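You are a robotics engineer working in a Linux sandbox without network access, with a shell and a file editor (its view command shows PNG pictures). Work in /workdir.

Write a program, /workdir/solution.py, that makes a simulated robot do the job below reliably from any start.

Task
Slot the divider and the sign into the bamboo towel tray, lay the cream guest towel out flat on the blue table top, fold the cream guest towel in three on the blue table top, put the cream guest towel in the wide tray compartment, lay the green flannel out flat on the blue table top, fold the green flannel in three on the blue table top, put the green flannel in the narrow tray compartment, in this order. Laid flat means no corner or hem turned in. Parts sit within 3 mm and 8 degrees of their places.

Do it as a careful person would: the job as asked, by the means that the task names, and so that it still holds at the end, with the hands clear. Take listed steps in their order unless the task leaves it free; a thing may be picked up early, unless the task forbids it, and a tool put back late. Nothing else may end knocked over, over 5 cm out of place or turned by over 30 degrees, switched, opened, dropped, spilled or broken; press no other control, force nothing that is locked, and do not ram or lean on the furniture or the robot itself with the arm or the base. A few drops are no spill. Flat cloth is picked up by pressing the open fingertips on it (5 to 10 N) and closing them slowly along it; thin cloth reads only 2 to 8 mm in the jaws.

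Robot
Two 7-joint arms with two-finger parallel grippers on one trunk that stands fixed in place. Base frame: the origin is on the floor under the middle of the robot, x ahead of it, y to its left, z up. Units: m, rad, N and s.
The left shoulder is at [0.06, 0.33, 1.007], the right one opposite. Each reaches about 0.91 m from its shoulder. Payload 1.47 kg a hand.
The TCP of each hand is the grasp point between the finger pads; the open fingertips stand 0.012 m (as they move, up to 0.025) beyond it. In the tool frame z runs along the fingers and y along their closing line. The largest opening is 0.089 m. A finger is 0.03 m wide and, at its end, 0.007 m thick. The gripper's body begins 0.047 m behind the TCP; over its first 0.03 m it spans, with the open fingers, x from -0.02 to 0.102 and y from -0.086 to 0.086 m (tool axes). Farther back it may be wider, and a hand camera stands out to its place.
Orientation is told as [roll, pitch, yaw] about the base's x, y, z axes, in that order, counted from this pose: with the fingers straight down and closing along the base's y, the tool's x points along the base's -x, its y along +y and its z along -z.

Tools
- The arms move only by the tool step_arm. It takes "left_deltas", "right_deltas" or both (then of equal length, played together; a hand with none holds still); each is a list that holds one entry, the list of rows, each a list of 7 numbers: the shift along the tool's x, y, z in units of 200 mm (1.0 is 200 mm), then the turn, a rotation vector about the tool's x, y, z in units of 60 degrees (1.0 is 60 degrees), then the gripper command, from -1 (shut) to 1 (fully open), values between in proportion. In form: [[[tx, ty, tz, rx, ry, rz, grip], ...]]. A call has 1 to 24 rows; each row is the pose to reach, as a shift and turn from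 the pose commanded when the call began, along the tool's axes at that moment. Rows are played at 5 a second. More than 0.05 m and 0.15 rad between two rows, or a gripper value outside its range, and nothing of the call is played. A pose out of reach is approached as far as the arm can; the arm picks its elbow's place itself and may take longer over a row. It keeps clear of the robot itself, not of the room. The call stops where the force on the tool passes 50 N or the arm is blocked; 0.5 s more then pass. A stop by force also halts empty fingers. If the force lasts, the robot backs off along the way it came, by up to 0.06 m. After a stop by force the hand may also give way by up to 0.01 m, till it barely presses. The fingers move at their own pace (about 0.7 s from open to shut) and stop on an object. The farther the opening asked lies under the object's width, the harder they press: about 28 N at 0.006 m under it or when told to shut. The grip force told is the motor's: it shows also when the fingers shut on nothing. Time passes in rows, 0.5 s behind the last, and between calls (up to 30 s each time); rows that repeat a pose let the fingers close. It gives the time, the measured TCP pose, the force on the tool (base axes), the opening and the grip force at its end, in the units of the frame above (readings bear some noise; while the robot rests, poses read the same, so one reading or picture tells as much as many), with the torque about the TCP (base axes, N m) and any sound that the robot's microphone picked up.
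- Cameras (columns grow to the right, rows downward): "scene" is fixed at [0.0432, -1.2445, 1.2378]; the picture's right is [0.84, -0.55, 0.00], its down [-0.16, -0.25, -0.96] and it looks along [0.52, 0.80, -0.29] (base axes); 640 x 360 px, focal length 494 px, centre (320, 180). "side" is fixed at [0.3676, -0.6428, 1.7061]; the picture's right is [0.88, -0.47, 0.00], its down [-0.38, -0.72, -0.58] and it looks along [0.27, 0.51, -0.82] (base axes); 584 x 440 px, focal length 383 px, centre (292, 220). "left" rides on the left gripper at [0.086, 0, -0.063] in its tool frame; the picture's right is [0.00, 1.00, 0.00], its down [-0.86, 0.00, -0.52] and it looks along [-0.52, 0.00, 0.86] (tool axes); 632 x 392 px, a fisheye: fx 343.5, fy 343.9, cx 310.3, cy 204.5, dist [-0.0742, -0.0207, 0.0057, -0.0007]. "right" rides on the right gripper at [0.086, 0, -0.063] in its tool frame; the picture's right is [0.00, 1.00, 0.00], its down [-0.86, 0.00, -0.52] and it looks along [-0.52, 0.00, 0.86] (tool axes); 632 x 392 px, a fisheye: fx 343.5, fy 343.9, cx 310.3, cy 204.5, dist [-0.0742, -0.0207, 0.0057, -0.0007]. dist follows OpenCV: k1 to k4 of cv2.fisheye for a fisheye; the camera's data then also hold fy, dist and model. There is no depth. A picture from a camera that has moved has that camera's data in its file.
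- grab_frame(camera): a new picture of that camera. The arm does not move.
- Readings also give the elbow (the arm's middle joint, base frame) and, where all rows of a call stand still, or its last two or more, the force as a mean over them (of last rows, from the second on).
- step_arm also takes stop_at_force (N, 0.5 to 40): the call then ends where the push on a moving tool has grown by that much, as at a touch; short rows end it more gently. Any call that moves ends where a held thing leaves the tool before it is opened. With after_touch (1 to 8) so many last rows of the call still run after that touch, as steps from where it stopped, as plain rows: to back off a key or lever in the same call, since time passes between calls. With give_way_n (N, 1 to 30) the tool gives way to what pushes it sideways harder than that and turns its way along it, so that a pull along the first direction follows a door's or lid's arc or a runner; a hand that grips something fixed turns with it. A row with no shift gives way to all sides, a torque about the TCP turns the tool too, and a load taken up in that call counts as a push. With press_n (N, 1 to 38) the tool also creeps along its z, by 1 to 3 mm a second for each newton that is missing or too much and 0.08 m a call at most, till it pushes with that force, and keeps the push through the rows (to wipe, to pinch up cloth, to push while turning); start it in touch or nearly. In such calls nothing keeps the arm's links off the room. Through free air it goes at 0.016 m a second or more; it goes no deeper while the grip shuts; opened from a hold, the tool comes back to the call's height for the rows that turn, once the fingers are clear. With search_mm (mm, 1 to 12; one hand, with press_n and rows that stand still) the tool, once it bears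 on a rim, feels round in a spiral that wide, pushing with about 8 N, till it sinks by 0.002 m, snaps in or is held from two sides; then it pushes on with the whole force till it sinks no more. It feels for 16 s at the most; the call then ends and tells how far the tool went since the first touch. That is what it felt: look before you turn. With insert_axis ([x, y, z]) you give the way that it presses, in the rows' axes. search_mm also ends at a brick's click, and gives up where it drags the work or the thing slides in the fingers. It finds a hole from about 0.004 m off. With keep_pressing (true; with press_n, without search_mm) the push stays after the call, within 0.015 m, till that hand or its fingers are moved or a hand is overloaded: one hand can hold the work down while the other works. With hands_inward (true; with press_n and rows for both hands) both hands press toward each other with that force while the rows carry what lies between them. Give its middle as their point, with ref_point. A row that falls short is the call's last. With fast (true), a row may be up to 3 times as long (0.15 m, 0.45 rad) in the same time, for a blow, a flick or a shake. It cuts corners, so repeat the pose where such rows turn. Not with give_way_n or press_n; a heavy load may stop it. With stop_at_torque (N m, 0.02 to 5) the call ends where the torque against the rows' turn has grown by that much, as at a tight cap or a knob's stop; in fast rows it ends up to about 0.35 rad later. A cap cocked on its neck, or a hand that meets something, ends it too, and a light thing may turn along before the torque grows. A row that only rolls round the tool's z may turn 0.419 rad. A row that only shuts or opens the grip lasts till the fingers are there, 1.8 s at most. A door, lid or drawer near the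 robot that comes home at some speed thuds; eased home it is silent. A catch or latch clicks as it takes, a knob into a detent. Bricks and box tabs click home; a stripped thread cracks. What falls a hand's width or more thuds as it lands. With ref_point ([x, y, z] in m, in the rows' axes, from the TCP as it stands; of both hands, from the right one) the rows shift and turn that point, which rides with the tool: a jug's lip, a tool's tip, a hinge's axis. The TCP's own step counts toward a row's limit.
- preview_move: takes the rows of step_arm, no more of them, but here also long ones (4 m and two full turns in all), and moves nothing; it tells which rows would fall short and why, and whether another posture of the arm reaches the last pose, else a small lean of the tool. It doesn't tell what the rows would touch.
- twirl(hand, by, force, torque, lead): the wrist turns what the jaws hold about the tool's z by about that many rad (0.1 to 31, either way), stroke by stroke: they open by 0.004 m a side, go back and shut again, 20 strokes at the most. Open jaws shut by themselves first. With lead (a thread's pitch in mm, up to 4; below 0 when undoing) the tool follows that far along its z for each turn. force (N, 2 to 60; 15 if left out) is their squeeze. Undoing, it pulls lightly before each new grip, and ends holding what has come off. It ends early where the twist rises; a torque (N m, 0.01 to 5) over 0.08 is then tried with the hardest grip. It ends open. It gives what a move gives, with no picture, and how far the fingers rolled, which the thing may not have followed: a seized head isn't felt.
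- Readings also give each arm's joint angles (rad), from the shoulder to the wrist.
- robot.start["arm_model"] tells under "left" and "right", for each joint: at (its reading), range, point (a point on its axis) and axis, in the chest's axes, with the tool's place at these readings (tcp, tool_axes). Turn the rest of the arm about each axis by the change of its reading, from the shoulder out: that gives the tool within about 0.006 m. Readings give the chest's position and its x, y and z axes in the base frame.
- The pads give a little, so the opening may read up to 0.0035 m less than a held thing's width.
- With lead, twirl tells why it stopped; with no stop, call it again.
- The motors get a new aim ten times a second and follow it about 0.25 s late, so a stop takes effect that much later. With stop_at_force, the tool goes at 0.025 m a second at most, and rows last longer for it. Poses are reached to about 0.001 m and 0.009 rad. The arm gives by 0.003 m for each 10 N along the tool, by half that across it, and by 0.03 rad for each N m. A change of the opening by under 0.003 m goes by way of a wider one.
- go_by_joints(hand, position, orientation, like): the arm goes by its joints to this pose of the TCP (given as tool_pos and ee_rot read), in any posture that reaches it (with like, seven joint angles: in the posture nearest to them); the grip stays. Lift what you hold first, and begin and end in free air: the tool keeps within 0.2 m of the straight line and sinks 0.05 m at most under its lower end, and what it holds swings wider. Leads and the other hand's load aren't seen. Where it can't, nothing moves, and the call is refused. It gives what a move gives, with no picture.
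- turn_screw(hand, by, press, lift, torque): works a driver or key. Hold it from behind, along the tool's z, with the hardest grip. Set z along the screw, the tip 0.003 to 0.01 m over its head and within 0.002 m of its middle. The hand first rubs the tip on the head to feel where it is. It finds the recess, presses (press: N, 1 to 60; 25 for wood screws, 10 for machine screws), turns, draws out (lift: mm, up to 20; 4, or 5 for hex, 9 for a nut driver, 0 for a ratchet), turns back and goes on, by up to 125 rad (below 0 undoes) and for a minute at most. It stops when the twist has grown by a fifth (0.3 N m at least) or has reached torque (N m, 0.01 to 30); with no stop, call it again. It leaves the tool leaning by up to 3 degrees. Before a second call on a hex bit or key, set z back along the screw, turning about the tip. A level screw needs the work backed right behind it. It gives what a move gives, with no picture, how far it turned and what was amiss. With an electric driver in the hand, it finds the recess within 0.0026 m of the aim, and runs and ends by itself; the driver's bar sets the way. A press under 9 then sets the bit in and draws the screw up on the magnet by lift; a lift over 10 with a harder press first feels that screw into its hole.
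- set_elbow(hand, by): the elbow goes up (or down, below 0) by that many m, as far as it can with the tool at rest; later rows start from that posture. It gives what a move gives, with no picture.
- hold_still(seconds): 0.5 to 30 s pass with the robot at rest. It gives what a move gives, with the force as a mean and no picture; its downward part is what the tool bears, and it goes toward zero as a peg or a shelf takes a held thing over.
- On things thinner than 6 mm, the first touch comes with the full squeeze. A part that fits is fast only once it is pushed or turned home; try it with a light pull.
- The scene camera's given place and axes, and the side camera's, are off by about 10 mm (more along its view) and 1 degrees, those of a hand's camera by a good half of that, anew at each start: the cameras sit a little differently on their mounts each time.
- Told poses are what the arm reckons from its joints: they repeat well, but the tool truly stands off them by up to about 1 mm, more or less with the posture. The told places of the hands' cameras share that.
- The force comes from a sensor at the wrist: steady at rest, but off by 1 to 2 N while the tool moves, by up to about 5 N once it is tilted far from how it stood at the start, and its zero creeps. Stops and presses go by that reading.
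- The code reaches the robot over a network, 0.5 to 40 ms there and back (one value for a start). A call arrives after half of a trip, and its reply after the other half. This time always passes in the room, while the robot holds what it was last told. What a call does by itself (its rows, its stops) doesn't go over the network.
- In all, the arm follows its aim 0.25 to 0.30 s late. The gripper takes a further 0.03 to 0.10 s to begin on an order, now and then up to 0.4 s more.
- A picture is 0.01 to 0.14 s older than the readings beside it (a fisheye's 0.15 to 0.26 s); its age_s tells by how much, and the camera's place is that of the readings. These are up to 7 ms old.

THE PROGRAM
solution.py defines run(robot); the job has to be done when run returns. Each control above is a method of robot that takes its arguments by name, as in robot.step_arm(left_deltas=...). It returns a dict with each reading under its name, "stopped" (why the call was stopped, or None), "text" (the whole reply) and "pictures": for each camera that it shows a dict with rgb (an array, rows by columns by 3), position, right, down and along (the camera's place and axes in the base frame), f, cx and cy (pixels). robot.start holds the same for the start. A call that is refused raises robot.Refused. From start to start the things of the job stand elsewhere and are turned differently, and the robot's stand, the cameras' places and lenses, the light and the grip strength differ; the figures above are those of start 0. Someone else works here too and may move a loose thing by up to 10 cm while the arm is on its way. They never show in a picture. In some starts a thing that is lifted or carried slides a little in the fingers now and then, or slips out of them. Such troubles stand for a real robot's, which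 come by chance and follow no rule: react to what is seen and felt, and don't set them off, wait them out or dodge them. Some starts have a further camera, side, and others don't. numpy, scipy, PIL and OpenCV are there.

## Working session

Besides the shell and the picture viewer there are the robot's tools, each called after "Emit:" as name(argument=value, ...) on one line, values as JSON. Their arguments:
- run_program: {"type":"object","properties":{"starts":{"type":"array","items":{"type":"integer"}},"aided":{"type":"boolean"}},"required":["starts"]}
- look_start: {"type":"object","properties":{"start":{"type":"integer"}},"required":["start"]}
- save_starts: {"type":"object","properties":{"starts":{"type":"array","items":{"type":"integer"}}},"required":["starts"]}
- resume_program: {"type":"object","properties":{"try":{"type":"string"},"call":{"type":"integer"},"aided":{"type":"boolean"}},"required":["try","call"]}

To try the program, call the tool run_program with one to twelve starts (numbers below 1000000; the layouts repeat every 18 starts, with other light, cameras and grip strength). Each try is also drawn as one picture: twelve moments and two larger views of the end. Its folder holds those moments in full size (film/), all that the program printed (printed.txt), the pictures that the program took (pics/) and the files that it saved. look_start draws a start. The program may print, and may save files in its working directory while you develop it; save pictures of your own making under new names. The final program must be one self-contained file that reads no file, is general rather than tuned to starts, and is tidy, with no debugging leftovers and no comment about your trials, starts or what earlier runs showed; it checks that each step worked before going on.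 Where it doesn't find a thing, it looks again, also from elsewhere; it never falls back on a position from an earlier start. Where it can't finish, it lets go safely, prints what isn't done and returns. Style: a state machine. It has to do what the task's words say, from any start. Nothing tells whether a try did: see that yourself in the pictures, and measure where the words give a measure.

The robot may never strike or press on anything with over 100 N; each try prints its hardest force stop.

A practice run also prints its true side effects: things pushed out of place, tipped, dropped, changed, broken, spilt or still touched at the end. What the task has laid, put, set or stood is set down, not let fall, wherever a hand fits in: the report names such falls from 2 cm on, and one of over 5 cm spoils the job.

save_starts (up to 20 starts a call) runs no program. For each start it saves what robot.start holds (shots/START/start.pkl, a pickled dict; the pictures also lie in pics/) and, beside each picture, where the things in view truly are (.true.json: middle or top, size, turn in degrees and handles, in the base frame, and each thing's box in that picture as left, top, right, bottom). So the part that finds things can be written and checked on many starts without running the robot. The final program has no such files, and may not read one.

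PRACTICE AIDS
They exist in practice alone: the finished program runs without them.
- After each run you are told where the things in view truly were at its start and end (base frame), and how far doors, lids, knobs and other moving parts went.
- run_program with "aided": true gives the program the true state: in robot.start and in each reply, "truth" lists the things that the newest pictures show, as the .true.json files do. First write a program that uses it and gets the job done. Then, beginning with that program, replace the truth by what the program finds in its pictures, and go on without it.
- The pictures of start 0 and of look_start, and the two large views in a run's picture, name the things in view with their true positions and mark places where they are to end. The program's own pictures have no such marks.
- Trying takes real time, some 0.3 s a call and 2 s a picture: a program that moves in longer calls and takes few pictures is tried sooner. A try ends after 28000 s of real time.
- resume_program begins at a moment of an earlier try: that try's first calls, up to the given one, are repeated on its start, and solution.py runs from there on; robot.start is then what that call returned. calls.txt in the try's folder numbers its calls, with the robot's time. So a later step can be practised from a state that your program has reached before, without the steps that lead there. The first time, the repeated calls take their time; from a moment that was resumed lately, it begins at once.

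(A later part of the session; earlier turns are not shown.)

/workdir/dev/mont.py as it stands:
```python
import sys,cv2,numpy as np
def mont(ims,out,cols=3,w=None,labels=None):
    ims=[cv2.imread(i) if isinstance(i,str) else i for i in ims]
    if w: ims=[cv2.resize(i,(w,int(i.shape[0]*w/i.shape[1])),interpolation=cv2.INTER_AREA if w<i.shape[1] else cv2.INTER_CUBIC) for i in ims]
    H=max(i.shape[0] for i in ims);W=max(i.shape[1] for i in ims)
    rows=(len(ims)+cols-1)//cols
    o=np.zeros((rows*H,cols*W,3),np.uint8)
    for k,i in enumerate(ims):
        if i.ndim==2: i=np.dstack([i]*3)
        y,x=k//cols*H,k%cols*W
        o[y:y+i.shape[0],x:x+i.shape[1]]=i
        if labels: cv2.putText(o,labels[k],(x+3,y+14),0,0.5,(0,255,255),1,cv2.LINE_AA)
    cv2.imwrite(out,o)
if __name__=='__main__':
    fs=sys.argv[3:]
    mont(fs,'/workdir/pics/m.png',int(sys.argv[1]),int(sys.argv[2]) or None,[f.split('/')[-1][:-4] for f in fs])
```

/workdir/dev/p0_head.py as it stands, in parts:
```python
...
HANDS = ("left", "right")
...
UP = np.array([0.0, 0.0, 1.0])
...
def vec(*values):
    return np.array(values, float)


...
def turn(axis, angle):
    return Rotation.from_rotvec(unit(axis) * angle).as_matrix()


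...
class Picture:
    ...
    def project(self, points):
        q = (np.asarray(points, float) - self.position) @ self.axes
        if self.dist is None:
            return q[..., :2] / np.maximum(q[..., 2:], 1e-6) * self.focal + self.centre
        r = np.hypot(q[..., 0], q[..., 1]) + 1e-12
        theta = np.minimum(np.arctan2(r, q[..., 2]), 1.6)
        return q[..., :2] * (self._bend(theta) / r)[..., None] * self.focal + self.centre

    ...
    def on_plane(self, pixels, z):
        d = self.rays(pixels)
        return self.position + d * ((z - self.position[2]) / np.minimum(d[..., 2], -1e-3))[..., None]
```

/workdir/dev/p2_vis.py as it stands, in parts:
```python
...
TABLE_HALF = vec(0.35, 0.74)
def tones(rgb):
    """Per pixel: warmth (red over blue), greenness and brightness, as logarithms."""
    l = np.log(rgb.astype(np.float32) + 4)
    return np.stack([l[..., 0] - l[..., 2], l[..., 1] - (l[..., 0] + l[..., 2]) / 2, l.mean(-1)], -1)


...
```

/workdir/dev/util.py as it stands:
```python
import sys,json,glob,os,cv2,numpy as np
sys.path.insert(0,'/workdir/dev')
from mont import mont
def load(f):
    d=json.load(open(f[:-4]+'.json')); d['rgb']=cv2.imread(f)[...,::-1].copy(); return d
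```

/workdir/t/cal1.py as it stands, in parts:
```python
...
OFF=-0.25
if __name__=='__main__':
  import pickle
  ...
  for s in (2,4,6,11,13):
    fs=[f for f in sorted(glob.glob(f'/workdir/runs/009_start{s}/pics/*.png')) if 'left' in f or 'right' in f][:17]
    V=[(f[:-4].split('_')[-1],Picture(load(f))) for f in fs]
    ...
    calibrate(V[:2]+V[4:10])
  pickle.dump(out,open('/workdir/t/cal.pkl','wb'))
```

View /workdir/pics/m.png

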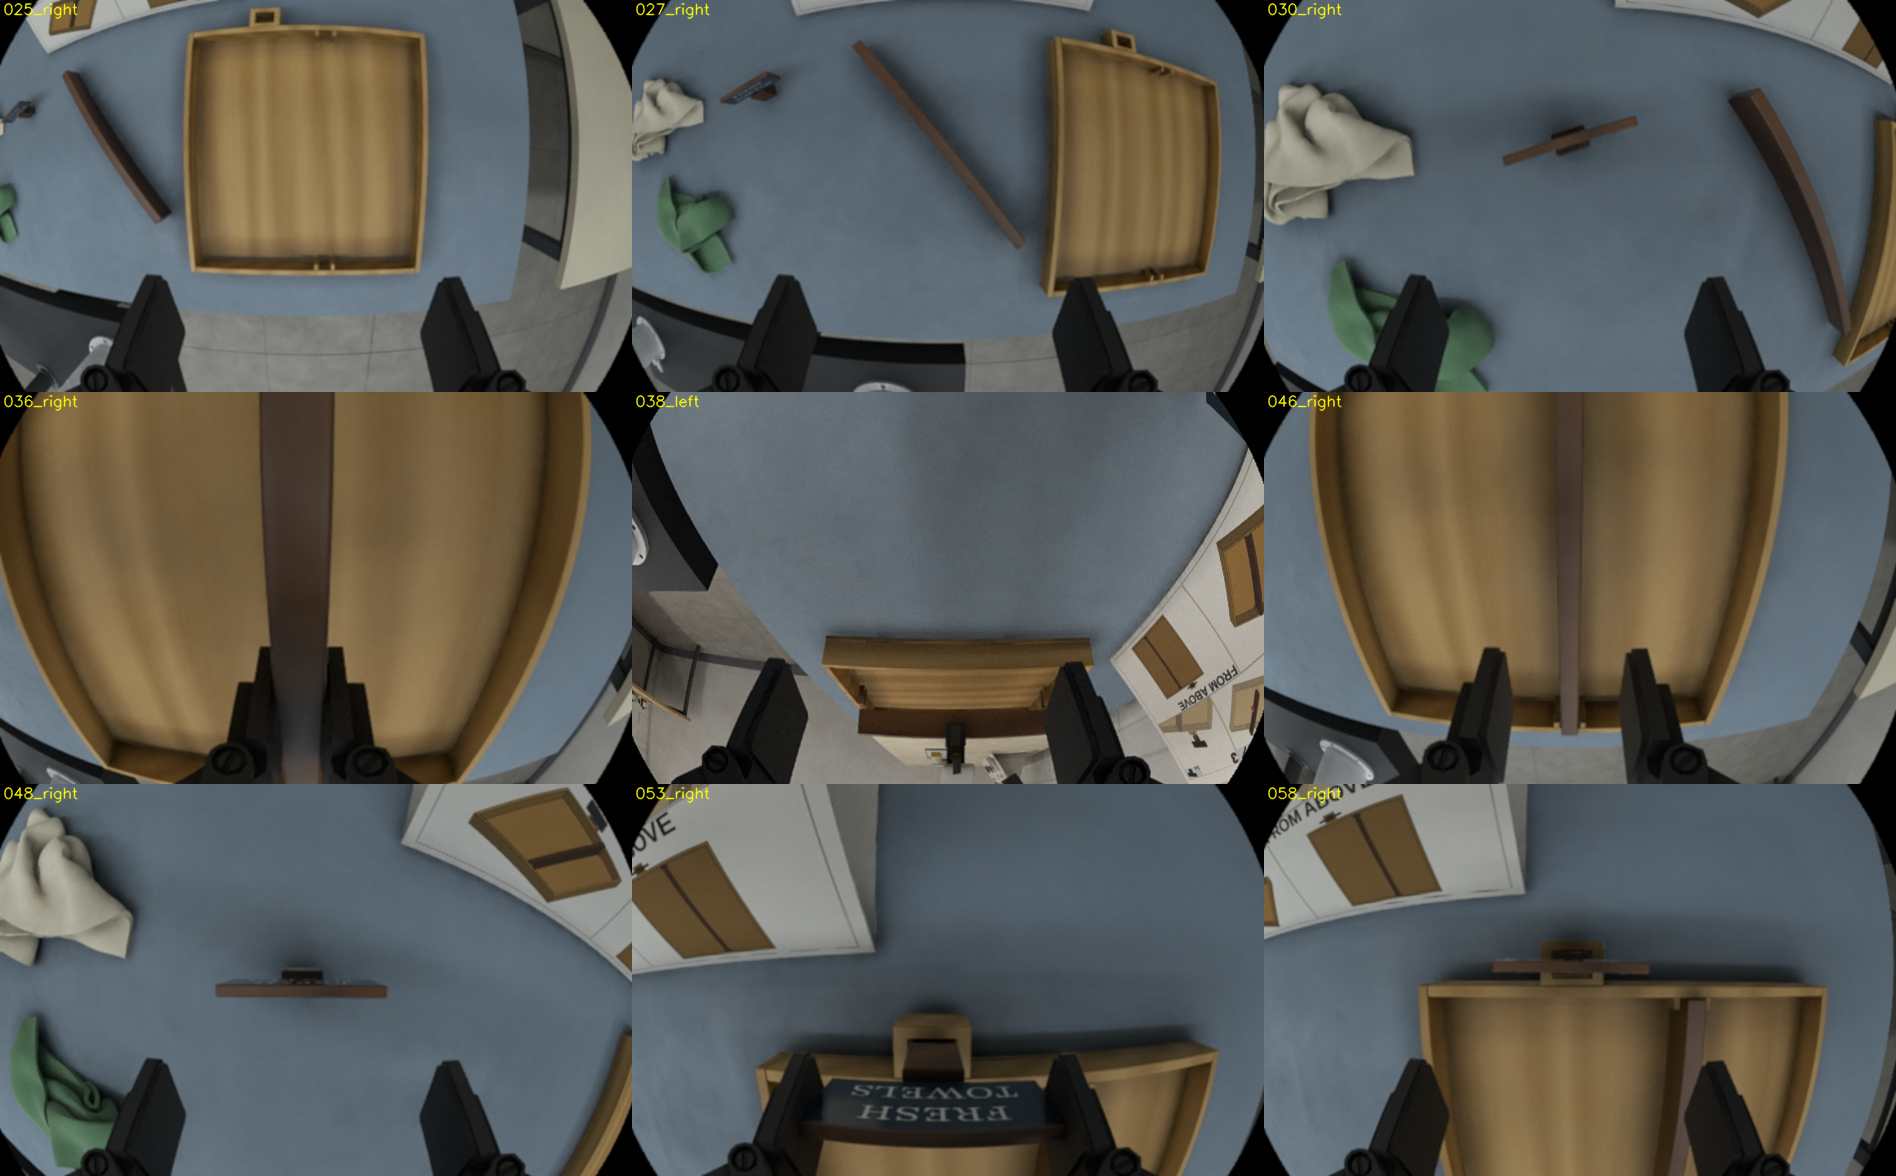

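```bash
cd /workdir; cat > t/wb.py <<'E'
import sys,time; sys.path.insert(0,'/workdir/dev')
from util import *
exec(open('/workdir/dev/p0_head.py').read()); exec(open('/workdir/dev/p2_vis.py').read())
def tr(s):
    T={}
    for f in glob.glob(f'/workdir/shots/{s}/pics/*.true.json'):
        for t in json.load(open(f))['things']: T[t['name']]=t
    return T
for s in (2,6,13):
    tab=np.array(tr(s)['blue table top']['top'])
    for f in sorted(glob.glob(f'/workdir/runs/009_start{s}/pics/*right.png')):
        p=Picture(load(f)); t=tones(cv2.GaussianBlur(p.rgb,(0,0),1.5))
        uv=np.dstack(np.meshgrid(np.arange(632),np.arange(392)))
        q=p.on_plane(uv,0.74); on=(np.abs(q[...,:2]-tab[:2])<TABLE_HALF-0.01).all(-1)&(p.rgb.max(-1)>55)
        v=t[on]; w0=np.percentile(v[:,0],2); m=v[v[:,0]<w0+0.1]
        b=v[v[:,0]>w0+0.8]
        print(s,f[-13:-4],np.median(m,0).round(3),m.std(0).round(3),len(m), np.median(b,0).round(3) if len(b)>3000 else '', p.rgb[350:380,135:150].mean((0,1)).round())
E
python3 t/wb.py
```

```text
2 000_right [-3.40e-02  4.00e-03  4.82e+00] [0.013 0.007 0.112] 109983 [0.888 0.123 4.661] [35. 31. 27.]
2 006_right [-0.033  0.     4.776] [0.014 0.008 0.107] 84941 [0.864 0.118 4.693] [28. 24. 20.]
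2 009_right [-0.029  0.     4.745] [0.014 0.006 0.116] 102737 [0.869 0.106 4.505] [23. 20. 18.]
2 013_right [-3.300e-02  4.000e-03  4.756e+00] [0.014 0.007 0.112] 119600 [0.867 0.11  4.7  ] [32. 28. 24.]
2 016_right [-0.032  0.     4.841] [0.013 0.006 0.107] 113535 [0.865 0.107 4.569] [38. 31. 26.]
2 019_right [-3.200e-02  4.000e-03  4.795e+00] [0.014 0.006 0.113] 119117 [0.875 0.114 4.646] [39. 35. 31.]
2 023_right [-0.033  0.     4.773] [0.014 0.008 0.112] 95170 [0.865 0.119 4.696] [26. 22. 19.]
2 025_right [-0.026  0.     4.754] [0.014 0.006 0.102] 80120 [0.839 0.106 4.643] [28. 24. 20.]
2 027_right [-0.03   0.     4.834] [0.013 0.008 0.119] 139526 [0.846 0.111 4.768] [30. 26. 23.]
2 030_right [-0.026  0.     4.715] [0.011 0.007 0.116] 184627 [0.84  0.112 4.261] [24. 22. 20.]
2 036_right [-0.023  0.     4.868] [0.015 0.005 0.061] 19290 [0.828 0.093 4.565] [73. 46. 20.]
2 047_right [-0.024  0.     4.818] [0.011 0.005 0.069] 45147 [0.826 0.093 4.554] [108.  95.  84.]
2 050_right [-2.500e-02  4.000e-03  4.782e+00] [0.011 0.005 0.102] 208796  [29. 27. 26.]
2 055_right [-2.600e-02  4.000e-03  4.739e+00] [0.018 0.006 0.137] 157577 [0.814 0.091 4.411] [28. 24. 20.]
2 059_right [-2.700e-02  4.000e-03  4.715e+00] [0.015 0.006 0.127] 129586 [0.805 0.089 4.572] [29. 22. 16.]
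6 000_right [-0.24   0.023  4.63 ] [0.015 0.007 0.13 ] 112627 [0.679 0.133 4.564] [28. 28. 27.]
6 006_right [-0.238  0.023  4.626] [0.013 0.008 0.127] 115884 [0.647 0.122 4.49 ] [21. 21. 20.]
6 009_right [-0.236  0.022  4.621] [0.014 0.006 0.149] 107845 [0.672 0.115 4.371] [18. 20. 20.]
6 013_right [-0.237  0.023  4.535] [0.014 0.006 0.113] 95702 [0.673 0.122 4.375] [21. 21. 20.]
6 016_right [-0.238  0.022  4.646] [0.014 0.007 0.136] 108743 [0.693 0.127 4.332] [26. 26. 24.]
6 019_right [-0.238  0.023  4.57 ] [0.015 0.005 0.132] 108184 [0.666 0.126 4.541] [31. 31. 30.]
6 023_right [-0.236  0.022  4.652] [0.013 0.008 0.132] 136539 [0.649 0.124 4.539] [22. 22. 21.]
6 025_right [-0.233  0.022  4.763] [0.014 0.006 0.128] 79517 [0.632 0.117 4.665] [25. 26. 25.]
6 027_right [-0.236  0.022  4.614] [0.013 0.008 0.143] 131091 [0.639 0.119 4.511] [21. 21. 20.]
6 030_right [-0.233  0.022  4.61 ] [0.011 0.007 0.123] 176797 [0.643 0.127 4.202] [21. 23. 23.]
6 036_right [-0.23   0.021  4.775] [0.015 0.004 0.096] 24614 [0.615 0.106 4.494] [64. 45. 21.]
6 046_right [-0.229  0.022  4.746] [0.012 0.004 0.094] 50530 [0.617 0.107 4.528] [40. 41. 40.]
6 048_right [-0.232  0.022  4.656] [0.011 0.006 0.101] 170599 [0.683 0.133 4.352] [22. 24. 25.]
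6 053_right [-0.233  0.023  4.527] [0.019 0.005 0.142] 132542 [0.633 0.11  4.278] [14. 14. 13.]
6 058_right [-0.233  0.023  4.574] [0.017 0.005 0.15 ] 114997 [0.601 0.103 4.457] [24. 21. 18.]
13 000_right [-0.07   0.021  5.145] [0.014 0.008 0.128] 106078 [0.815 0.143 4.982] [49. 46. 41.]
13 006_right [-0.065  0.021  5.128] [0.013 0.008 0.095] 64279 [0.787 0.134 5.031] [38. 35. 30.]
13 009_right [-0.07   0.022  5.133] [0.014 0.004 0.106] 78765 [0.8   0.134 5.051] [35. 33. 30.]
13 013_right [-0.072  0.023  5.181] [0.014 0.006 0.124] 103497 [0.798 0.131 5.036] [52. 44. 34.]
13 016_right [-0.068  0.021  5.066] [0.014 0.004 0.101] 87652 [0.803 0.136 4.939] [44. 38. 30.]
13 020_right [-0.071  0.022  5.16 ] [0.015 0.004 0.122] 92758 [0.804 0.137 5.017] [54. 51. 47.]
13 023_right [-0.064  0.02   5.075] [0.012 0.007 0.092] 69885 [0.787 0.134 4.994] [35. 32. 27.]
13 025_right [-0.065  0.021  5.052] [0.013 0.007 0.1  ] 76090 [0.786 0.129 4.915] [35. 32. 28.]
13 028_right [-0.066  0.021  5.098] [0.013 0.007 0.13 ] 132357 [0.778 0.13  4.951] [37. 34. 29.]
13 030_right [-0.068  0.022  5.021] [0.011 0.005 0.139] 175605  [33. 33. 30.]
13 037_right [-0.063  0.021  5.151] [0.013 0.003 0.068] 20570 [0.791 0.125 4.791] [96. 62. 27.]
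13 048_right [-0.063  0.021  5.126] [0.011 0.004 0.069] 48102 [0.782 0.123 4.753] [22. 21. 19.]
13 062_right [-0.069  0.022  5.039] [0.011 0.006 0.132] 177335 [0.799 0.138 4.844] [32. 32. 29.]
13 067_right [-0.072  0.024  5.034] [0.02  0.005 0.204] 159434 [0.747 0.115 4.692] [26. 24. 21.]
13 071_right [-0.071  0.023  5.058] [0.015 0.005 0.121] 123141 [0.753 0.114 4.729] [41. 34. 26.]
```

```bash
cd /workdir; cat > t/fit1.py <<'E'
import sys,time,pickle,itertools; sys.path.insert(0,'/workdir/dev')
from util import *
exec(open('/workdir/dev/p0_head.py').read()); exec(open('/workdir/dev/p2_vis.py').read())
np.set_printoptions(suppress=True,linewidth=200)
def tr(s):
    T={}
    for f in glob.glob(f'/workdir/shots/{s}/pics/*.true.json'):
        for t in json.load(open(f))['things']: T[t['name']]=t
    return T
def sample(img,uv):
    uv=uv.astype(np.float32); return cv2.remap(img,uv[...,0],uv[...,1],cv2.INTER_LINEAR)
def rim(boxes,eye,gap):
    P,T,N,K=[],[],[],[]
    for bi,(lo,hi) in enumerate(boxes):
        for a in range(3):
            b,c=(a+1)%3,(a+2)%3
            for sb,sc in itertools.product((0,1),repeat=2):
                p=np.zeros(3); n=np.zeros(3); p[b]=(lo,hi)[sb][b]; p[c]=(lo,hi)[sc][c]; n[b]=2*sb-1; n[c]=2*sc-1
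                if (eye-p)[b]*n[b]*(eye-p)[c]*n[c]>=0: continue
                m=int(np.clip((hi[a]-lo[a])/gap,4,40))
                for s in (np.arange(m)+1)/(m+1):
                    q=p.copy(); q[a]=lo[a]+s*(hi[a]-lo[a]); P.append(q); T.append(np.eye(3)[a]); N.append(n); K.append((bi,*((q-lo)/(hi-lo))))
    P,T,N,K=map(np.array,(P,T,N,K))
    d=P+N*0.0005-eye; keep=np.ones(len(P),bool)
    for lo,hi in boxes:
        a,b=(lo-eye)/d,(hi-eye)/d
        keep&=np.minimum(a,b).max(1)>np.maximum(a,b).min(1)
    return P[keep],T[keep],N[keep],K[keep]
def edges(p,P,T,N,reach):
    uv=p.project(P); t=p.project(P+T*1e-4)-uv; n=np.stack([-t[:,1],t[:,0]],1); n/=np.linalg.norm(n,axis=1,keepdims=True)
    n*=np.sign(((p.project(P+N*1e-4)-uv)*n).sum(1))[:,None]
    s=np.arange(-reach-5,reach+5.01,0.5); q=uv[:,None]+n[:,None]*s[None,:,None]
    c=sample(p.f,q); tb=sample(p.table,q); ok=sample(p.clear,q)
    g=np.linalg.norm(np.roll(c,-2,1)-np.roll(c,2,1),axis=2)
    g=ndimage.gaussian_filter1d(g,1,axis=1)
    gate=(np.roll(tb,-9,1)>0.5)&(np.roll(tb,4,1)<0.5)&(np.roll(ok,4,1)>0.99)&(np.roll(ok,-9,1)>0.99)&(np.abs(s)<=reach)
    if p.inv: gate=(np.roll(tb,-4,1)<0.5)&(np.roll(tb,9,1)>0.5)&(np.roll(ok,9,1)>0.99)&(np.roll(ok,-4,1)>0.99)&(np.abs(s)<=reach)
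    sc=g*gate*(g>=np.roll(g,1,1))*(g>=np.roll(g,-1,1)); k=sc.argmax(1); r=np.arange(len(k)); f=sc[r,k]>4
    a,b,c=g[r,k-1],g[r,k],g[r,(k+1)%len(s)]
    off=s[k]+0.25*(a-c)/np.minimum(a-2*b+c,-1e-6)
    return uv+n*off[:,None],n,f
def tray(d=np.zeros(8)): return np.array([[[-.168-d[0],-.162-d[1],0],[.168+d[0],.162+d[1],.04+d[2]]],[[.16,.055-.0195+d[3],0],[.196+d[5],.055+.0195+d[4],.04+d[2]]]])
def divider(d=np.zeros(8)): return np.array([[[-.1595-d[0],-.007-d[1],0],[.1595+d[0],.007+d[1],.044]]])
def sign(d=np.zeros(8)): return np.array([[[-.008,-.012,0],[.008,.012,.04+d[0]]],[[-.0025-d[1],-.04-d[2],.04+d[3]],[.0025+d[1],.04+d[2],.08]]])
def table(d=np.zeros(8)): return np.array([[[-.35-d[0],-.74-d[1],-0.03-d[2]],[.35+d[0],.74+d[1],0]]])
def prep(f,tone=None):
    p=Picture(load(f)); p.p0,p.a0=p.position,p.axes; p.h=HANDS.index(f[:-4].split('_')[-1]); p.name=f.split('/')[-1]
    p.f=p.rgb.astype(np.float32); t=tones(cv2.GaussianBlur(p.rgb,(0,0),1.0))
    m=np.zeros(t.shape[:2],np.float32); cv2.circle(m,(310,204),318,1,-1); m[255:,70:210]=0; m[255:,405:555]=0; p.clear=m
    if tone is None:
        v=t[(m>0)&(p.rgb.max(-1)>55)]; tone=np.median(v[v[:,0]<np.percentile(v[:,0],10)+0.06],0)
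    p.tone0=tone; t=t-tone; p.table=((np.abs(t[...,0]-0.02)<0.09)&(np.abs(t[...,1])<0.05)&(t[...,2]>-0.75)).astype(np.float32)
    return p
def setcal(p,x): p.position=p.p0+p.a0@x[p.h,:3]; p.axes=p.a0@Rotation.from_rotvec(x[p.h,3:]).as_matrix()
def place(x): return turn(UP,x[2]),vec(x[0],x[1],.74)
def measure(p,shape,x,reach,d=np.zeros(8)):
    R,t=place(x); P,T,N,K=rim(shape(d),R.T@(p.position-t),0.004); p.inv=shape is table
    uv,n,f=edges(p,P@R.T+t,T@R.T,N@R.T,reach); return K[f],uv[f],n[f]
def resid(p,shape,x,m,d=np.zeros(8)):
    R,t=place(x); K,uv,n=m; B=shape(d)[K[:,0].astype(int)]; P=B[:,0]+K[:,1:]*(B[:,1]-B[:,0])
    return ((p.project(P@R.T+t)-uv)*n).sum(1)
def fit(ps,shape,x,d=np.zeros(8)):
    for reach in (6,3):
        M=[measure(p,shape,x,reach,d) for p in ps]
        if sum(len(m[0]) for m in M)<10: return x*np.nan,0,0
        r=optimize.least_squares(lambda x:np.concatenate([resid(p,shape,x,m,d) for p,m in zip(ps,M)]),x,loss='cauchy',f_scale=reach/6,x_scale=.001); x=r.x
    return x,len(r.fun),np.median(np.abs(r.fun))
if __name__=='__main__':
  cal=pickle.load(open('/workdir/t/cal.pkl','rb')); out={}
  for s in (2,4,6,11,13):
    T=tr(s); tab=np.array(T['blue table top']['top'])
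    fs=[f for f in sorted(glob.glob(f'/workdir/runs/009_start{s}/pics/*.png')) if 'left' in f or 'right' in f][:17]
    ps=[prep(f) for f in fs]
    for p in ps: setcal(p,cal[s])
    X={tray:vec(tab[0]-.105,tab[1]-.375,0),divider:vec(*T['dark divider']['centre'][:2],math.radians(T['dark divider']['yaw']+90)),sign:vec(*T['towel sign']['centre'][:2],math.radians(T['towel sign']['yaw']+90)),table:vec(*tab[:2],0)}
    print('start',s)
    for (sh,x),p in zip(X.items(),ps[14:]):
        y,n,m=fit([p],sh,x); y2,n2,m2=fit(ps,sh,x); print(' ',sh.__name__,((y-x)*1000).round(1),n,round(m,2),' all',((y2-x)*1000).round(1),n2,round(m2,2))
    z=np.r_[cal[s].ravel(),np.zeros(4*11)]
    for it in range(2):
        M=[[measure(p,sh,x+z[12+11*i:15+11*i],4,z[15+11*i:23+11*i]) for p in ps] for i,(sh,x) in enumerate(X.items())]
        def res(z):
            for p in ps: setcal(p,z[:12].reshape(2,6))
            return np.concatenate([resid(p,sh,x+z[12+11*i:15+11*i],m,z[15+11*i:23+11*i]) for i,(sh,x) in enumerate(X.items()) for p,m in zip(ps,M[i])]+[z*10])
        r=optimize.least_squares(res,z,loss='cauchy',f_scale=.5,x_scale=.001,max_nfev=12); z=r.x; res(z)
    print('  sift',(cal[s].ravel()*1000).round(1)); print('  edge',(z[:12]*1000).round(1),np.median(np.abs(r.fun)).round(2)); print((z[12:].reshape(4,11)*1000).round(1)[:,:9]); out[s]=z
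  pickle.dump(out,open('/workdir/t/cal2.pkl','wb'))
E
time python3 t/fit1.py
```

```text
start 2
  tray [0.6 0.1 0.2] 168 0.08  all [-0.5 -0.3  1.3] 1364 0.52
  divider [-0.7  0.4 -8.2] 88 0.3  all [-0.8  0.9 -5.2] 1425 0.49
  sign [  0.4  -1.2 -12.2] 50 0.44  all [-0.   1.8  1.4] 1067 0.52
  sift [ 1.4  2.9 -8.8 -5.9 -1.6  5.4  2.9 -4.2  1.8  2.5 -1.4 -6.5]
  edge [  1.6   2.1 -11.7  -6.5  -1.9   4.9   2.3  -3.5   3.2   3.7  -0.3  -5.9] 0.31
[[ -0.7   3.5   0.2  -0.4  -3.6  -1.3  -3.5  -3.1  -0.1]
 [ -1.1   0.4  -5.8  -0.5  -0.6   0.   -0.    0.   -0. ]
 [  0.1   1.3   0.3  -2.7   0.2  -0.3   1.   -0.   -0. ]
 [ -0.9   1.5   0.9   9.   10.1 -24.2   0.    0.    0. ]]
start 4
  tray [-0.8  1.4  0.2] 161 0.11  all [-1.   0.7 -0.6] 1530 0.4
  divider [-0.  -0.1 -4.9] 84 0.34  all [-0.1  1.1 -3.1] 1431 0.53
  sign [-1.  -0.   6.9] 60 0.46  all [-0.9 -0.9 -3. ] 567 0.48
  sift [ -6.9  -1.4   0.1  -4.2   0.8   7.6   5.3   5.8  -0.5 -12.4   1.5   1.4]
  edge [ -6.6  -1.9   0.5  -4.4   0.6   9.4   5.7   5.7   1.5 -12.3  -0.1   3.6] 0.27
[[ -1.3   1.1  -2.2  -0.1  -0.4  -1.9  -0.4   0.    0.1]
 [ -0.4  -0.2  -5.9  -1.3  -0.6   0.    0.    0.   -0. ]
 [ -0.1  -1.    8.5  -0.5  -0.4  -0.5  -0.6   0.   -0. ]
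 [ -2.7  -0.   -1.5   6.7   6.  -22.1   0.    0.    0. ]]
start 6
  tray [ 0.7 -1.3  2.5] 170 0.42  all [ 0.1 -1.8  1. ] 1193 0.32
  divider [ 0.1 -1.   2.2] 88 0.33  all [ 0.  -1.9  4.4] 1366 0.41
  sign [ 0.4 -1.9  5.6] 50 0.49  all [  0.3  -0.7 -14.4] 996 0.38
  sift [ 6.5  3.  -1.   1.7  5.5 -7.5  2.9 -0.4 -2.  -1.2  7.2 -5.2]
  edge [ 7.1  2.3 -3.3  0.5  4.7 -6.3  2.8 -0.4 -2.1 -1.8  7.5 -5.3] 0.27
[[  0.1  -1.5   0.8  -0.4  -0.6  -0.4  -0.3  -0.1  -0.2]
 [  0.2  -1.9   4.2  -1.   -0.5   0.    0.    0.    0. ]
 [  0.1  -1.1 -10.6  -3.   -0.   -0.5  -0.7   0.    0. ]
 [ -1.1  -1.2   0.9   8.2   9.8   0.    0.    0.    0. ]]
start 11
  tray [ 0.  -1.3 -0.8] 167 0.21  all [-0.4 -1.6 -2. ] 1613 0.29
  divider [-0.2 -2.   2.5] 70 0.28  all [ 0.2 -0.8  0.7] 1493 0.37
  sign [ 1.1 -0.5  4.4] 54 0.49  all [ 1.  -0.7  6.6] 955 0.37
  sift [-1.9  3.5  9.1  2.4 -3.5 -9.  -4.8 -0.8  8.1  3.  10.8 10.3]
  edge [-2.2  3.5  7.9  2.8 -3.3 -8.4 -4.8 -1.   8.6  2.3 10.5  9.9] 0.22
[[-0.4 -1.4 -1.8 -0.3 -0.4 -0.1 -0.4  0.3 -0.1]
 [-0.  -1.1  1.1 -0.5 -0.5  0.  -0.   0.   0. ]
 [ 1.  -0.7  6.9 -1.9  0.2 -0.6  0.   0.   0. ]
 [-0.2 -1.9 -1.2  8.7  8.7  0.   0.   0.   0. ]]
start 13
  tray [ 2.1  1.  -3.4] 161 0.38  all [ 0.7  0.8 -1.7] 1522 0.49
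  divider [ 1.1 -0.4 -0.5] 87 0.41  all [ 1.4 -0.1 -1.4] 1472 0.44
  sign [ 3.2  0.  25.5] 81 0.48  all [ 1.  -0.2 -6.5] 897 0.47
  sift [ -0.8   4.9  -5.5   0.6   4.2   2.7   0.7   4.3   7.9   2.9 -10.6   3.7]
  edge [ -1.    4.7  -6.7  -0.7   5.4   3.1   0.3   4.2   7.5   2.1 -10.2   3.2] 0.23
[[  0.6   0.8  -0.6  -0.3  -0.2  -1.6  -0.5   0.    0.1]
 [  0.7   0.6  -1.1  -1.1  -0.6  -0.    0.   -0.    0. ]
 [  1.1  -0.2 -11.4  -1.8  -0.4  -0.6   0.5  -0.   -0. ]
 [ -0.2   0.7  -0.    7.6   7.9  -2.8   0.    0.    0. ]]
real	0m32.834s
user	0m41.652s
sys	0m0.357s
```

```bash
cd /workdir; cat dev/e4.py | head -120; python3 dev/mont.py 5 400 $(ls runs/005_start*/o*.png)
```

```text
import json
OBS = []
def joints(b): log("   q", b.last["left_joint angles"], b.last["right_joint angles"])

def home(b):
    for h in sorted(HANDS, key=lambda h: -SIDE[h] * b.pos(h)[1]):
        b.last = b.robot.go_by_joints(hand=h, position=[0.45, SIDE[h] * 0.33, 1.02], orientation=[0, 0, SIDE[h] * 3.0], like=[0, 0.1, 0, 2.0, 0, 1.0, 0])
        b.aim[h] = b.measured(h, MAX_OPENING); st(b, "home", [h]); joints(b)

def rest(h, W):
    return Pose((0.42, SIDE[h] * 0.5 + W[1] * 0.7, 1.02), SIDE[h] * math.pi)

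def observe(b, tab, name, at, h="left"):
    plans = []
    for dy in (-0.12, 0.12, 0):
        v = Pose((at[0], at[1] + dy, 1.08), SIDE[h] * math.pi, (0.5, 0))
        goals = {h: v}
        if dy < 0: goals[OTHER[h]] = rest(OTHER[h], at)
        b.hurry(goals, hold=1)
        plans.append(Plan(b.look(h), tab[:2] + (-0.345, -0.2), tab[:2] + (0.13, 0.735), 0.744, 0.001))
    t = truth(b.seen, name)
    OBS.append(dict(name=name, tab=tab.tolist(), truth=t, cams=[p.picture.position.tolist() for p in plans])); json.dump(OBS, open("obs.json", "w"))
    o = plans[-1].mask(name)
    im = plans[-1].rgb[..., ::-1].copy()
    px = lambda p: tuple(int(v) for v in ((np.array(p[:2]) - plans[-1].low) / 0.001)[::-1])
    T = tips(o)
    for p, d, a in T: cv2.line(im, px(p), px(p - 0.02 * d), (0, 255, 255), 2)
    im = im
    for i, k in enumerate(t["own_corners"]): cv2.circle(im, px(k), 6, [(0, 0, 255), (0, 255, 0), (255, 0, 0), (255, 0, 255)][i], 2)
    cv2.imwrite("o%02d.png" % len(OBS), im[::-1, ::-1])
    log("OBS", len(OBS), t["lies_open"], t["own_corners"], t["top_z"]); joints(b)
    return o, T, t

def pinch(b, gs, force=7):
    b.hurry({h: [g.but(z=0.88), g.but(z=0.80)] for h, g in gs.items()})
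    for h, g in gs.items():
        b.go(h, g.but(z=0.745), stop_at_force=3, step=0.005)
    b.play({h: [b.aim[h]] * 2 + [b.aim[h].but(opening=w) for w in np.linspace(g.opening, 0, 4)[1:]] for h, g in gs.items()}, press_n=force); st(b, "pinch", gs)
    for h in gs: b.look(h)

def tip_pose(h, tip, w=0.04, d=0.027):
    xy = tip[0] + d * tip[1]
    return leaning(h, Pose((*xy, 0.77), nearest(heading(tip[1]) + math.pi / 2, mid_yaw(h, xy)), opening=w))

def drag(b, h, tip, tab, W, L):
    pinch(b, {h: tip_pose(h, tip)})
    yaw = b.aim[h].yaw
    P = lambda x, y, z: leaning(h, Pose((x, y, z), yaw, opening=0))
    p = b.pos(h); y1 = max(tab[1] - 0.13, W[1] - L / 2); x = tab[0] - 0.11
    b.go(h, P(p[0], p[1], 0.95))
    yaw = nearest(yaw + wrap(math.pi / 2 - heading(tip[1])), mid_yaw(h, W), 2 * math.pi)
    b.go(h, P(x, y1 + L, 0.75 + L), P(x, y1 + L - 0.15, 0.67 + L), P(x, y1, 0.78)); st(b, "dragged", [h])
    b.go(h, b.aim[h].but(opening=0.04)); b.go(h, b.aim[h].but(z=0.85))

def spread(b, pair, tab, W, span, depth):
    pair = dict(zip(HANDS, sorted(pair, key=lambda t: -t[0][1])))
    gs = {h: tip_pose(h, t) for h, t in pair.items()}
    pinch(b, gs)
    line = heading(gs["left"].p - gs["right"].p); gap = np.linalg.norm(gs["left"].p - gs["right"].p)
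    yaw = {h: b.aim[h].yaw + (math.pi / 2 - line) + wrap(line + (math.pi if h == "left" else 0) - heading(pair[h][1])) for h in HANDS}
    log("yaws", yaw, "gap", gap)
    P = lambda x, z, s, o=0: {h: leaning(h, Pose((x, W[1] + SIDE[h] * s / 2, z), yaw[h], opening=o)) for h in HANDS}
    b.move({h: leaning(h, b.aim[h].but(z=0.88)) for h in HANDS})
    x0 = tab[0] + 0.06; z0 = 0.77 + depth
    b.move(P(x0, z0, span - 0.12)); st(b, "up"); b.look("scene")
    b.move(P(x0, z0, span), step=0.004, stop_at_force=3); st(b, "taut")
    s = b.pos("left")[1] - b.pos("right")[1] - 0.004; log("span", s, span)
    b.look("left"); b.look("right"); b.look("scene")
    x1 = tab[0] - 0.29
    ways = [P(x0 - 0.1, z0 - 0.06, s), P(x1 + 0.03, 0.79, s), P(x1, 0.772, s)]
    b.move({h: [w[h] for w in ways] for h in HANDS}, step=0.03); st(b, "laid"); b.look("left"); b.look("right")
    b.move(P(x1, 0.772, s, 0.04)); b.move(P(x1, 0.86, s, 0.04))

def run(robot):
    b = Body(robot)
    s = robot.start
    home(b)
    assemble(b, s)
    st(b, "ASSEMBLED"); joints(b)
    tab = np.array(truth(s, "table")["top"])
    W = vec(tab[0] - 0.13, max(tab[1] + 0.06, min(0, tab[1] + 0.22)))
    h = "left"
    c = np.array(truth(s, "green")["centre"])
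    b.hurry({"right": rest("right", W)})
    pinch(b, {h: Pose((c[0], c[1], 0.8), math.pi)})
    g = b.aim[h]; t = g.but(p=(tab[0] - 0.19, tab[1] + 0.62, g.p[2]))
    b.go(h, g.but(shift=(0, 0, 0.04)), t.but(shift=(0, 0, 0.04)), t.but(shift=(0, 0, 0.01))); b.go(h, b.aim[h].but(opening=0.07)); b.go(h, b.aim[h].but(z=0.9))
    name = "cream"; A, B = 0.45, 0.30; L = math.hypot(A, B)
    o, T, t = observe(b, tab, name, vec(tab[0] - 0.1, tab[1] + 0.45))
    m = o.mean(0)
    drag(b, h, max(T, key=lambda t: np.linalg.norm(t[0] - m)), tab, W, L)
    for it in range(3):
        o, T, t = observe(b, tab, name, W)
        K = {}
        for i, k in enumerate(t["own_corners"]):
            q = min(T, key=lambda q: np.linalg.norm(q[0] - k[:2]))
            if np.linalg.norm(q[0] - k[:2]) < 0.02: K[i] = q
        pairs = [(i, (i + 1) % 4) for i in range(4) if i in K and (i + 1) % 4 in K and np.linalg.norm(K[i][0] - K[(i + 1) % 4][0]) > 0.22]
        log("exposed", list(K), pairs)
        if pairs:
            i, j = max(pairs, key=lambda p: (p[0] % 2, K[p[0]][0][0] + K[p[1]][0][0]))
            spread(b, (K[i], K[j]), tab, W, A if i % 2 else B, B if i % 2 else A)
        else:
            drag(b, h, max(K.values() or T, key=lambda q: q[0][1]), tab, W, L)
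    observe(b, tab, name, W)
```

View /workdir/pics/m.png

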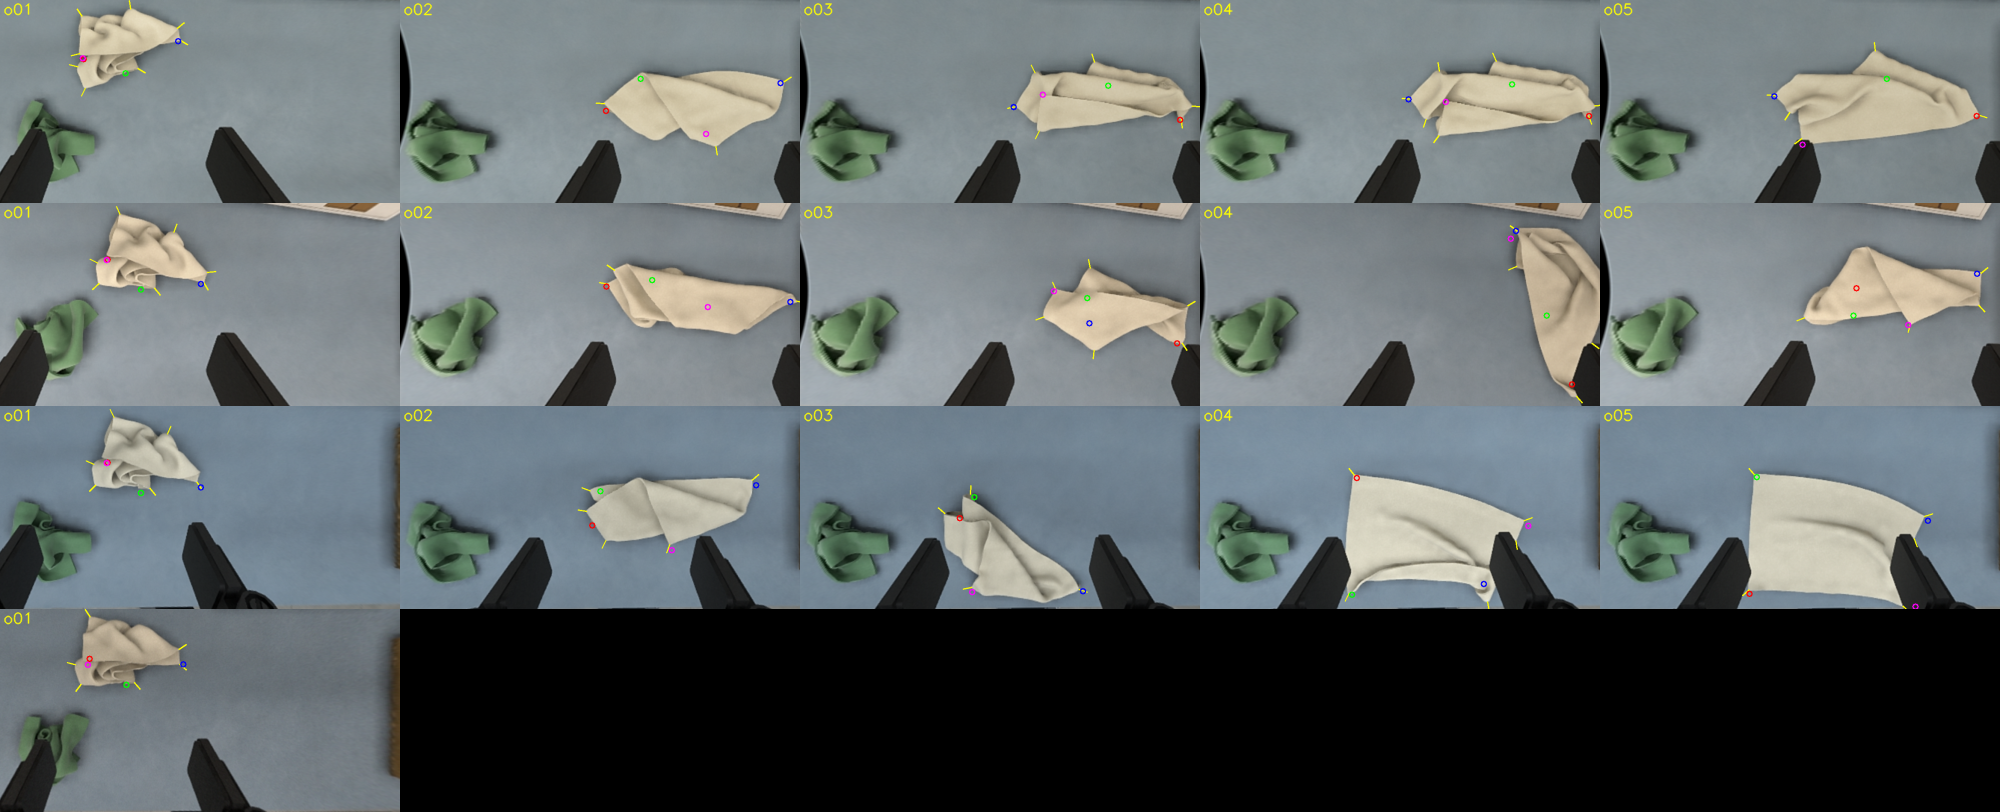

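```bash
cd /workdir; cat > t/lay.py <<'E'
import sys; sys.path.insert(0,'/workdir/t')
from fit1 import *
for s in range(18):
    T=tr(s); tab=np.array(T['blue table top']['top'])[:2]
    L=[v for k,v in T.items() if 'leaf' in k][0]
    d,g=T['dark divider'],T['towel sign']
    c=load(f'/workdir/shots/{s}/pics/000_right.png'); sc=load(f'/workdir/shots/{s}/pics/000_scene.png')
    blk=(c['rgb'].max(-1)<6); yy,xx=np.nonzero(blk[:200]); 
    print(s,tab,'div',d['centre'][:2],d['yaw'],'sign',g['centre'][:2],g['yaw'],'leaf',(np.array(L['centre'][:2])-tab).round(2),L['yaw'],c['rgb'].shape[:2],c['f'],c['cx'],c['cy'],c.get('model'),np.hypot(xx-c['cx'],yy-c['cy']).min().round() if len(xx) else None,np.round(sc['position'],2))
E
python3 t/lay.py; cat dev/e5.py; cut -c1-200 runs/006_start12/log.txt | head -40
```

```text
def run(robot):
    b = Body(robot)
    tab = vec(0.67, -0.2, 0.74); W = vec(0.54, 0.0); name = "cream"
    o, T, t = observe(b, tab, name, W)
    K = np.array(t["own_corners"])[:, :2]
    far = np.argsort(-K[:, 0])[:2]; i, j = sorted(far, key=lambda i: -K[i, 1])
    gs = {}
    for h, a, c in (("left", i, j), ("right", j, i)):
        q = min(T, key=lambda q: np.linalg.norm(q[0] - K[a]))
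        oc = resample(o, 0.001); k = np.argmin(np.linalg.norm(oc - q[0], axis=1))
        u = max([unit(oc[(k + s * 60) % len(oc)] - oc[(k + s * 8) % len(oc)]) for s in (1, -1)], key=lambda u: u @ (K[c] - K[a]))
        n = vec(-u[1], u[0]); n *= np.sign(n @ (K.mean(0) - K[a]))
        xy = K[a] + 0.02 * u + 0.018 * n
        gs[h] = leaning(h, Pose((*xy, 0.77), nearest(heading(u), SIDE[h] * 1.5 * math.pi), opening=0.04))
    pinch(b, gs)
    P = lambda x, z, s, o=0, lean=0: {h: leaning(h, Pose((x, W[1] + SIDE[h] * s / 2, z), SIDE[h] * 1.5 * math.pi, (lean, 0), opening=o)) for h in HANDS}
    x0 = tab[0] + 0.05; z0 = 1.07
    b.move(P(b.pos("left")[0] - 0.03, 0.9, 0.34)); b.move(P(x0, z0, 0.34), hold=4); st(b, "up")
    f0 = None
    for s in np.arange(0.34, 0.45, 0.015):
        b.move(P(x0, z0, s), hold=3)
        f = np.array([b.last[h + "_mean force"][1] for h in HANDS]); f0 = f if f0 is None else f0
        log(s, f - f0, [b.opening(h) for h in HANDS])
        if (f - f0)[1] - (f - f0)[0] > 3: break
    b.look("scene"); b.look("left"); log(truth(b.seen, name)["own_corners"])
    s -= 0.012
    x1 = tab[0] - 0.28
    ways = [P(x0 - 0.1, z0 - 0.06, s), P(x1 + 0.03, 0.79, s), P(x1, 0.772, s)]
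    b.move({h: [w[h] for w in ways] for h in HANDS}, step=0.03); st(b, "laid"); b.look("left"); b.look("right")
    b.move(P(x1, 0.772, s, 0.03)); b.move(P(x1 - 0.02, 0.82, s, 0.03))
    observe(b, tab, name, W)
[  419] OBS 1 0.86 [[0.361, 0.185, 0.747], [0.634, 0.168, 0.744], [0.532, -0.232, 0.743], [0.331, -0.203, 0.752]] 0.772
[  448] pinch t=200.1  ('l', [0.6181, 0.1479, 0.7689], [-0.8, 0.2, 7.2], 0.006, 10.3) ('r', [0.5267, -0.2052, 0.7682], [0.6, 0.7, 6.7], 0.006, 9.9) {}
[  465] up t=205.5  ('l', [0.718, 0.1707, 1.064], [0.1, -0.4, 0.0], 0.0048, 25.1) ('r', [0.72, -0.169, 1.0634], [-0.2, 0.2, 0.0], 0.0043, 24.5) {}
[  468] 0.34 [0.0, 0.0] [0.0048, 0.0043]
[  472] 0.355 [0.09, 0.1] [0.0048, 0.0043]
[  476] 0.37 [0.06, -0.2] [0.0048, 0.0043]
[  480] 0.385 [-2.11, 2.02] [0.0048, 0.0043]
[  481] [[0.708, 0.207, 0.792], [0.722, 0.21, 1.04], [0.724, -0.209, 1.038], [0.719, -0.202, 0.793]]
[  494] laid t=214.7  ('l', [0.3901, 0.1862, 0.7696], [1.6, 0.5, 6.4], 0.0048, 25.1) ('r', [0.3903, -0.1862, 0.7705], [1.8, 0.5, 7.1], 0.0048, 24.9) {}
[  508] OBS 2 0.88 [[0.601, 0.209, 0.743], [0.364, 0.206, 0.748], [0.36, -0.205, 0.752], [0.565, -0.206, 0.743]] 0.757Traceback (most recent call last):
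  File "/workdir/t/lay.py", line 5, in <module>
    L=[v for k,v in T.items() if 'leaf' in k][0]
      ~~~~~~~~~~~~~~~~~~~~~~~~~~~~~~~~~~~~~~~^^^
IndexError: list index out of range
```

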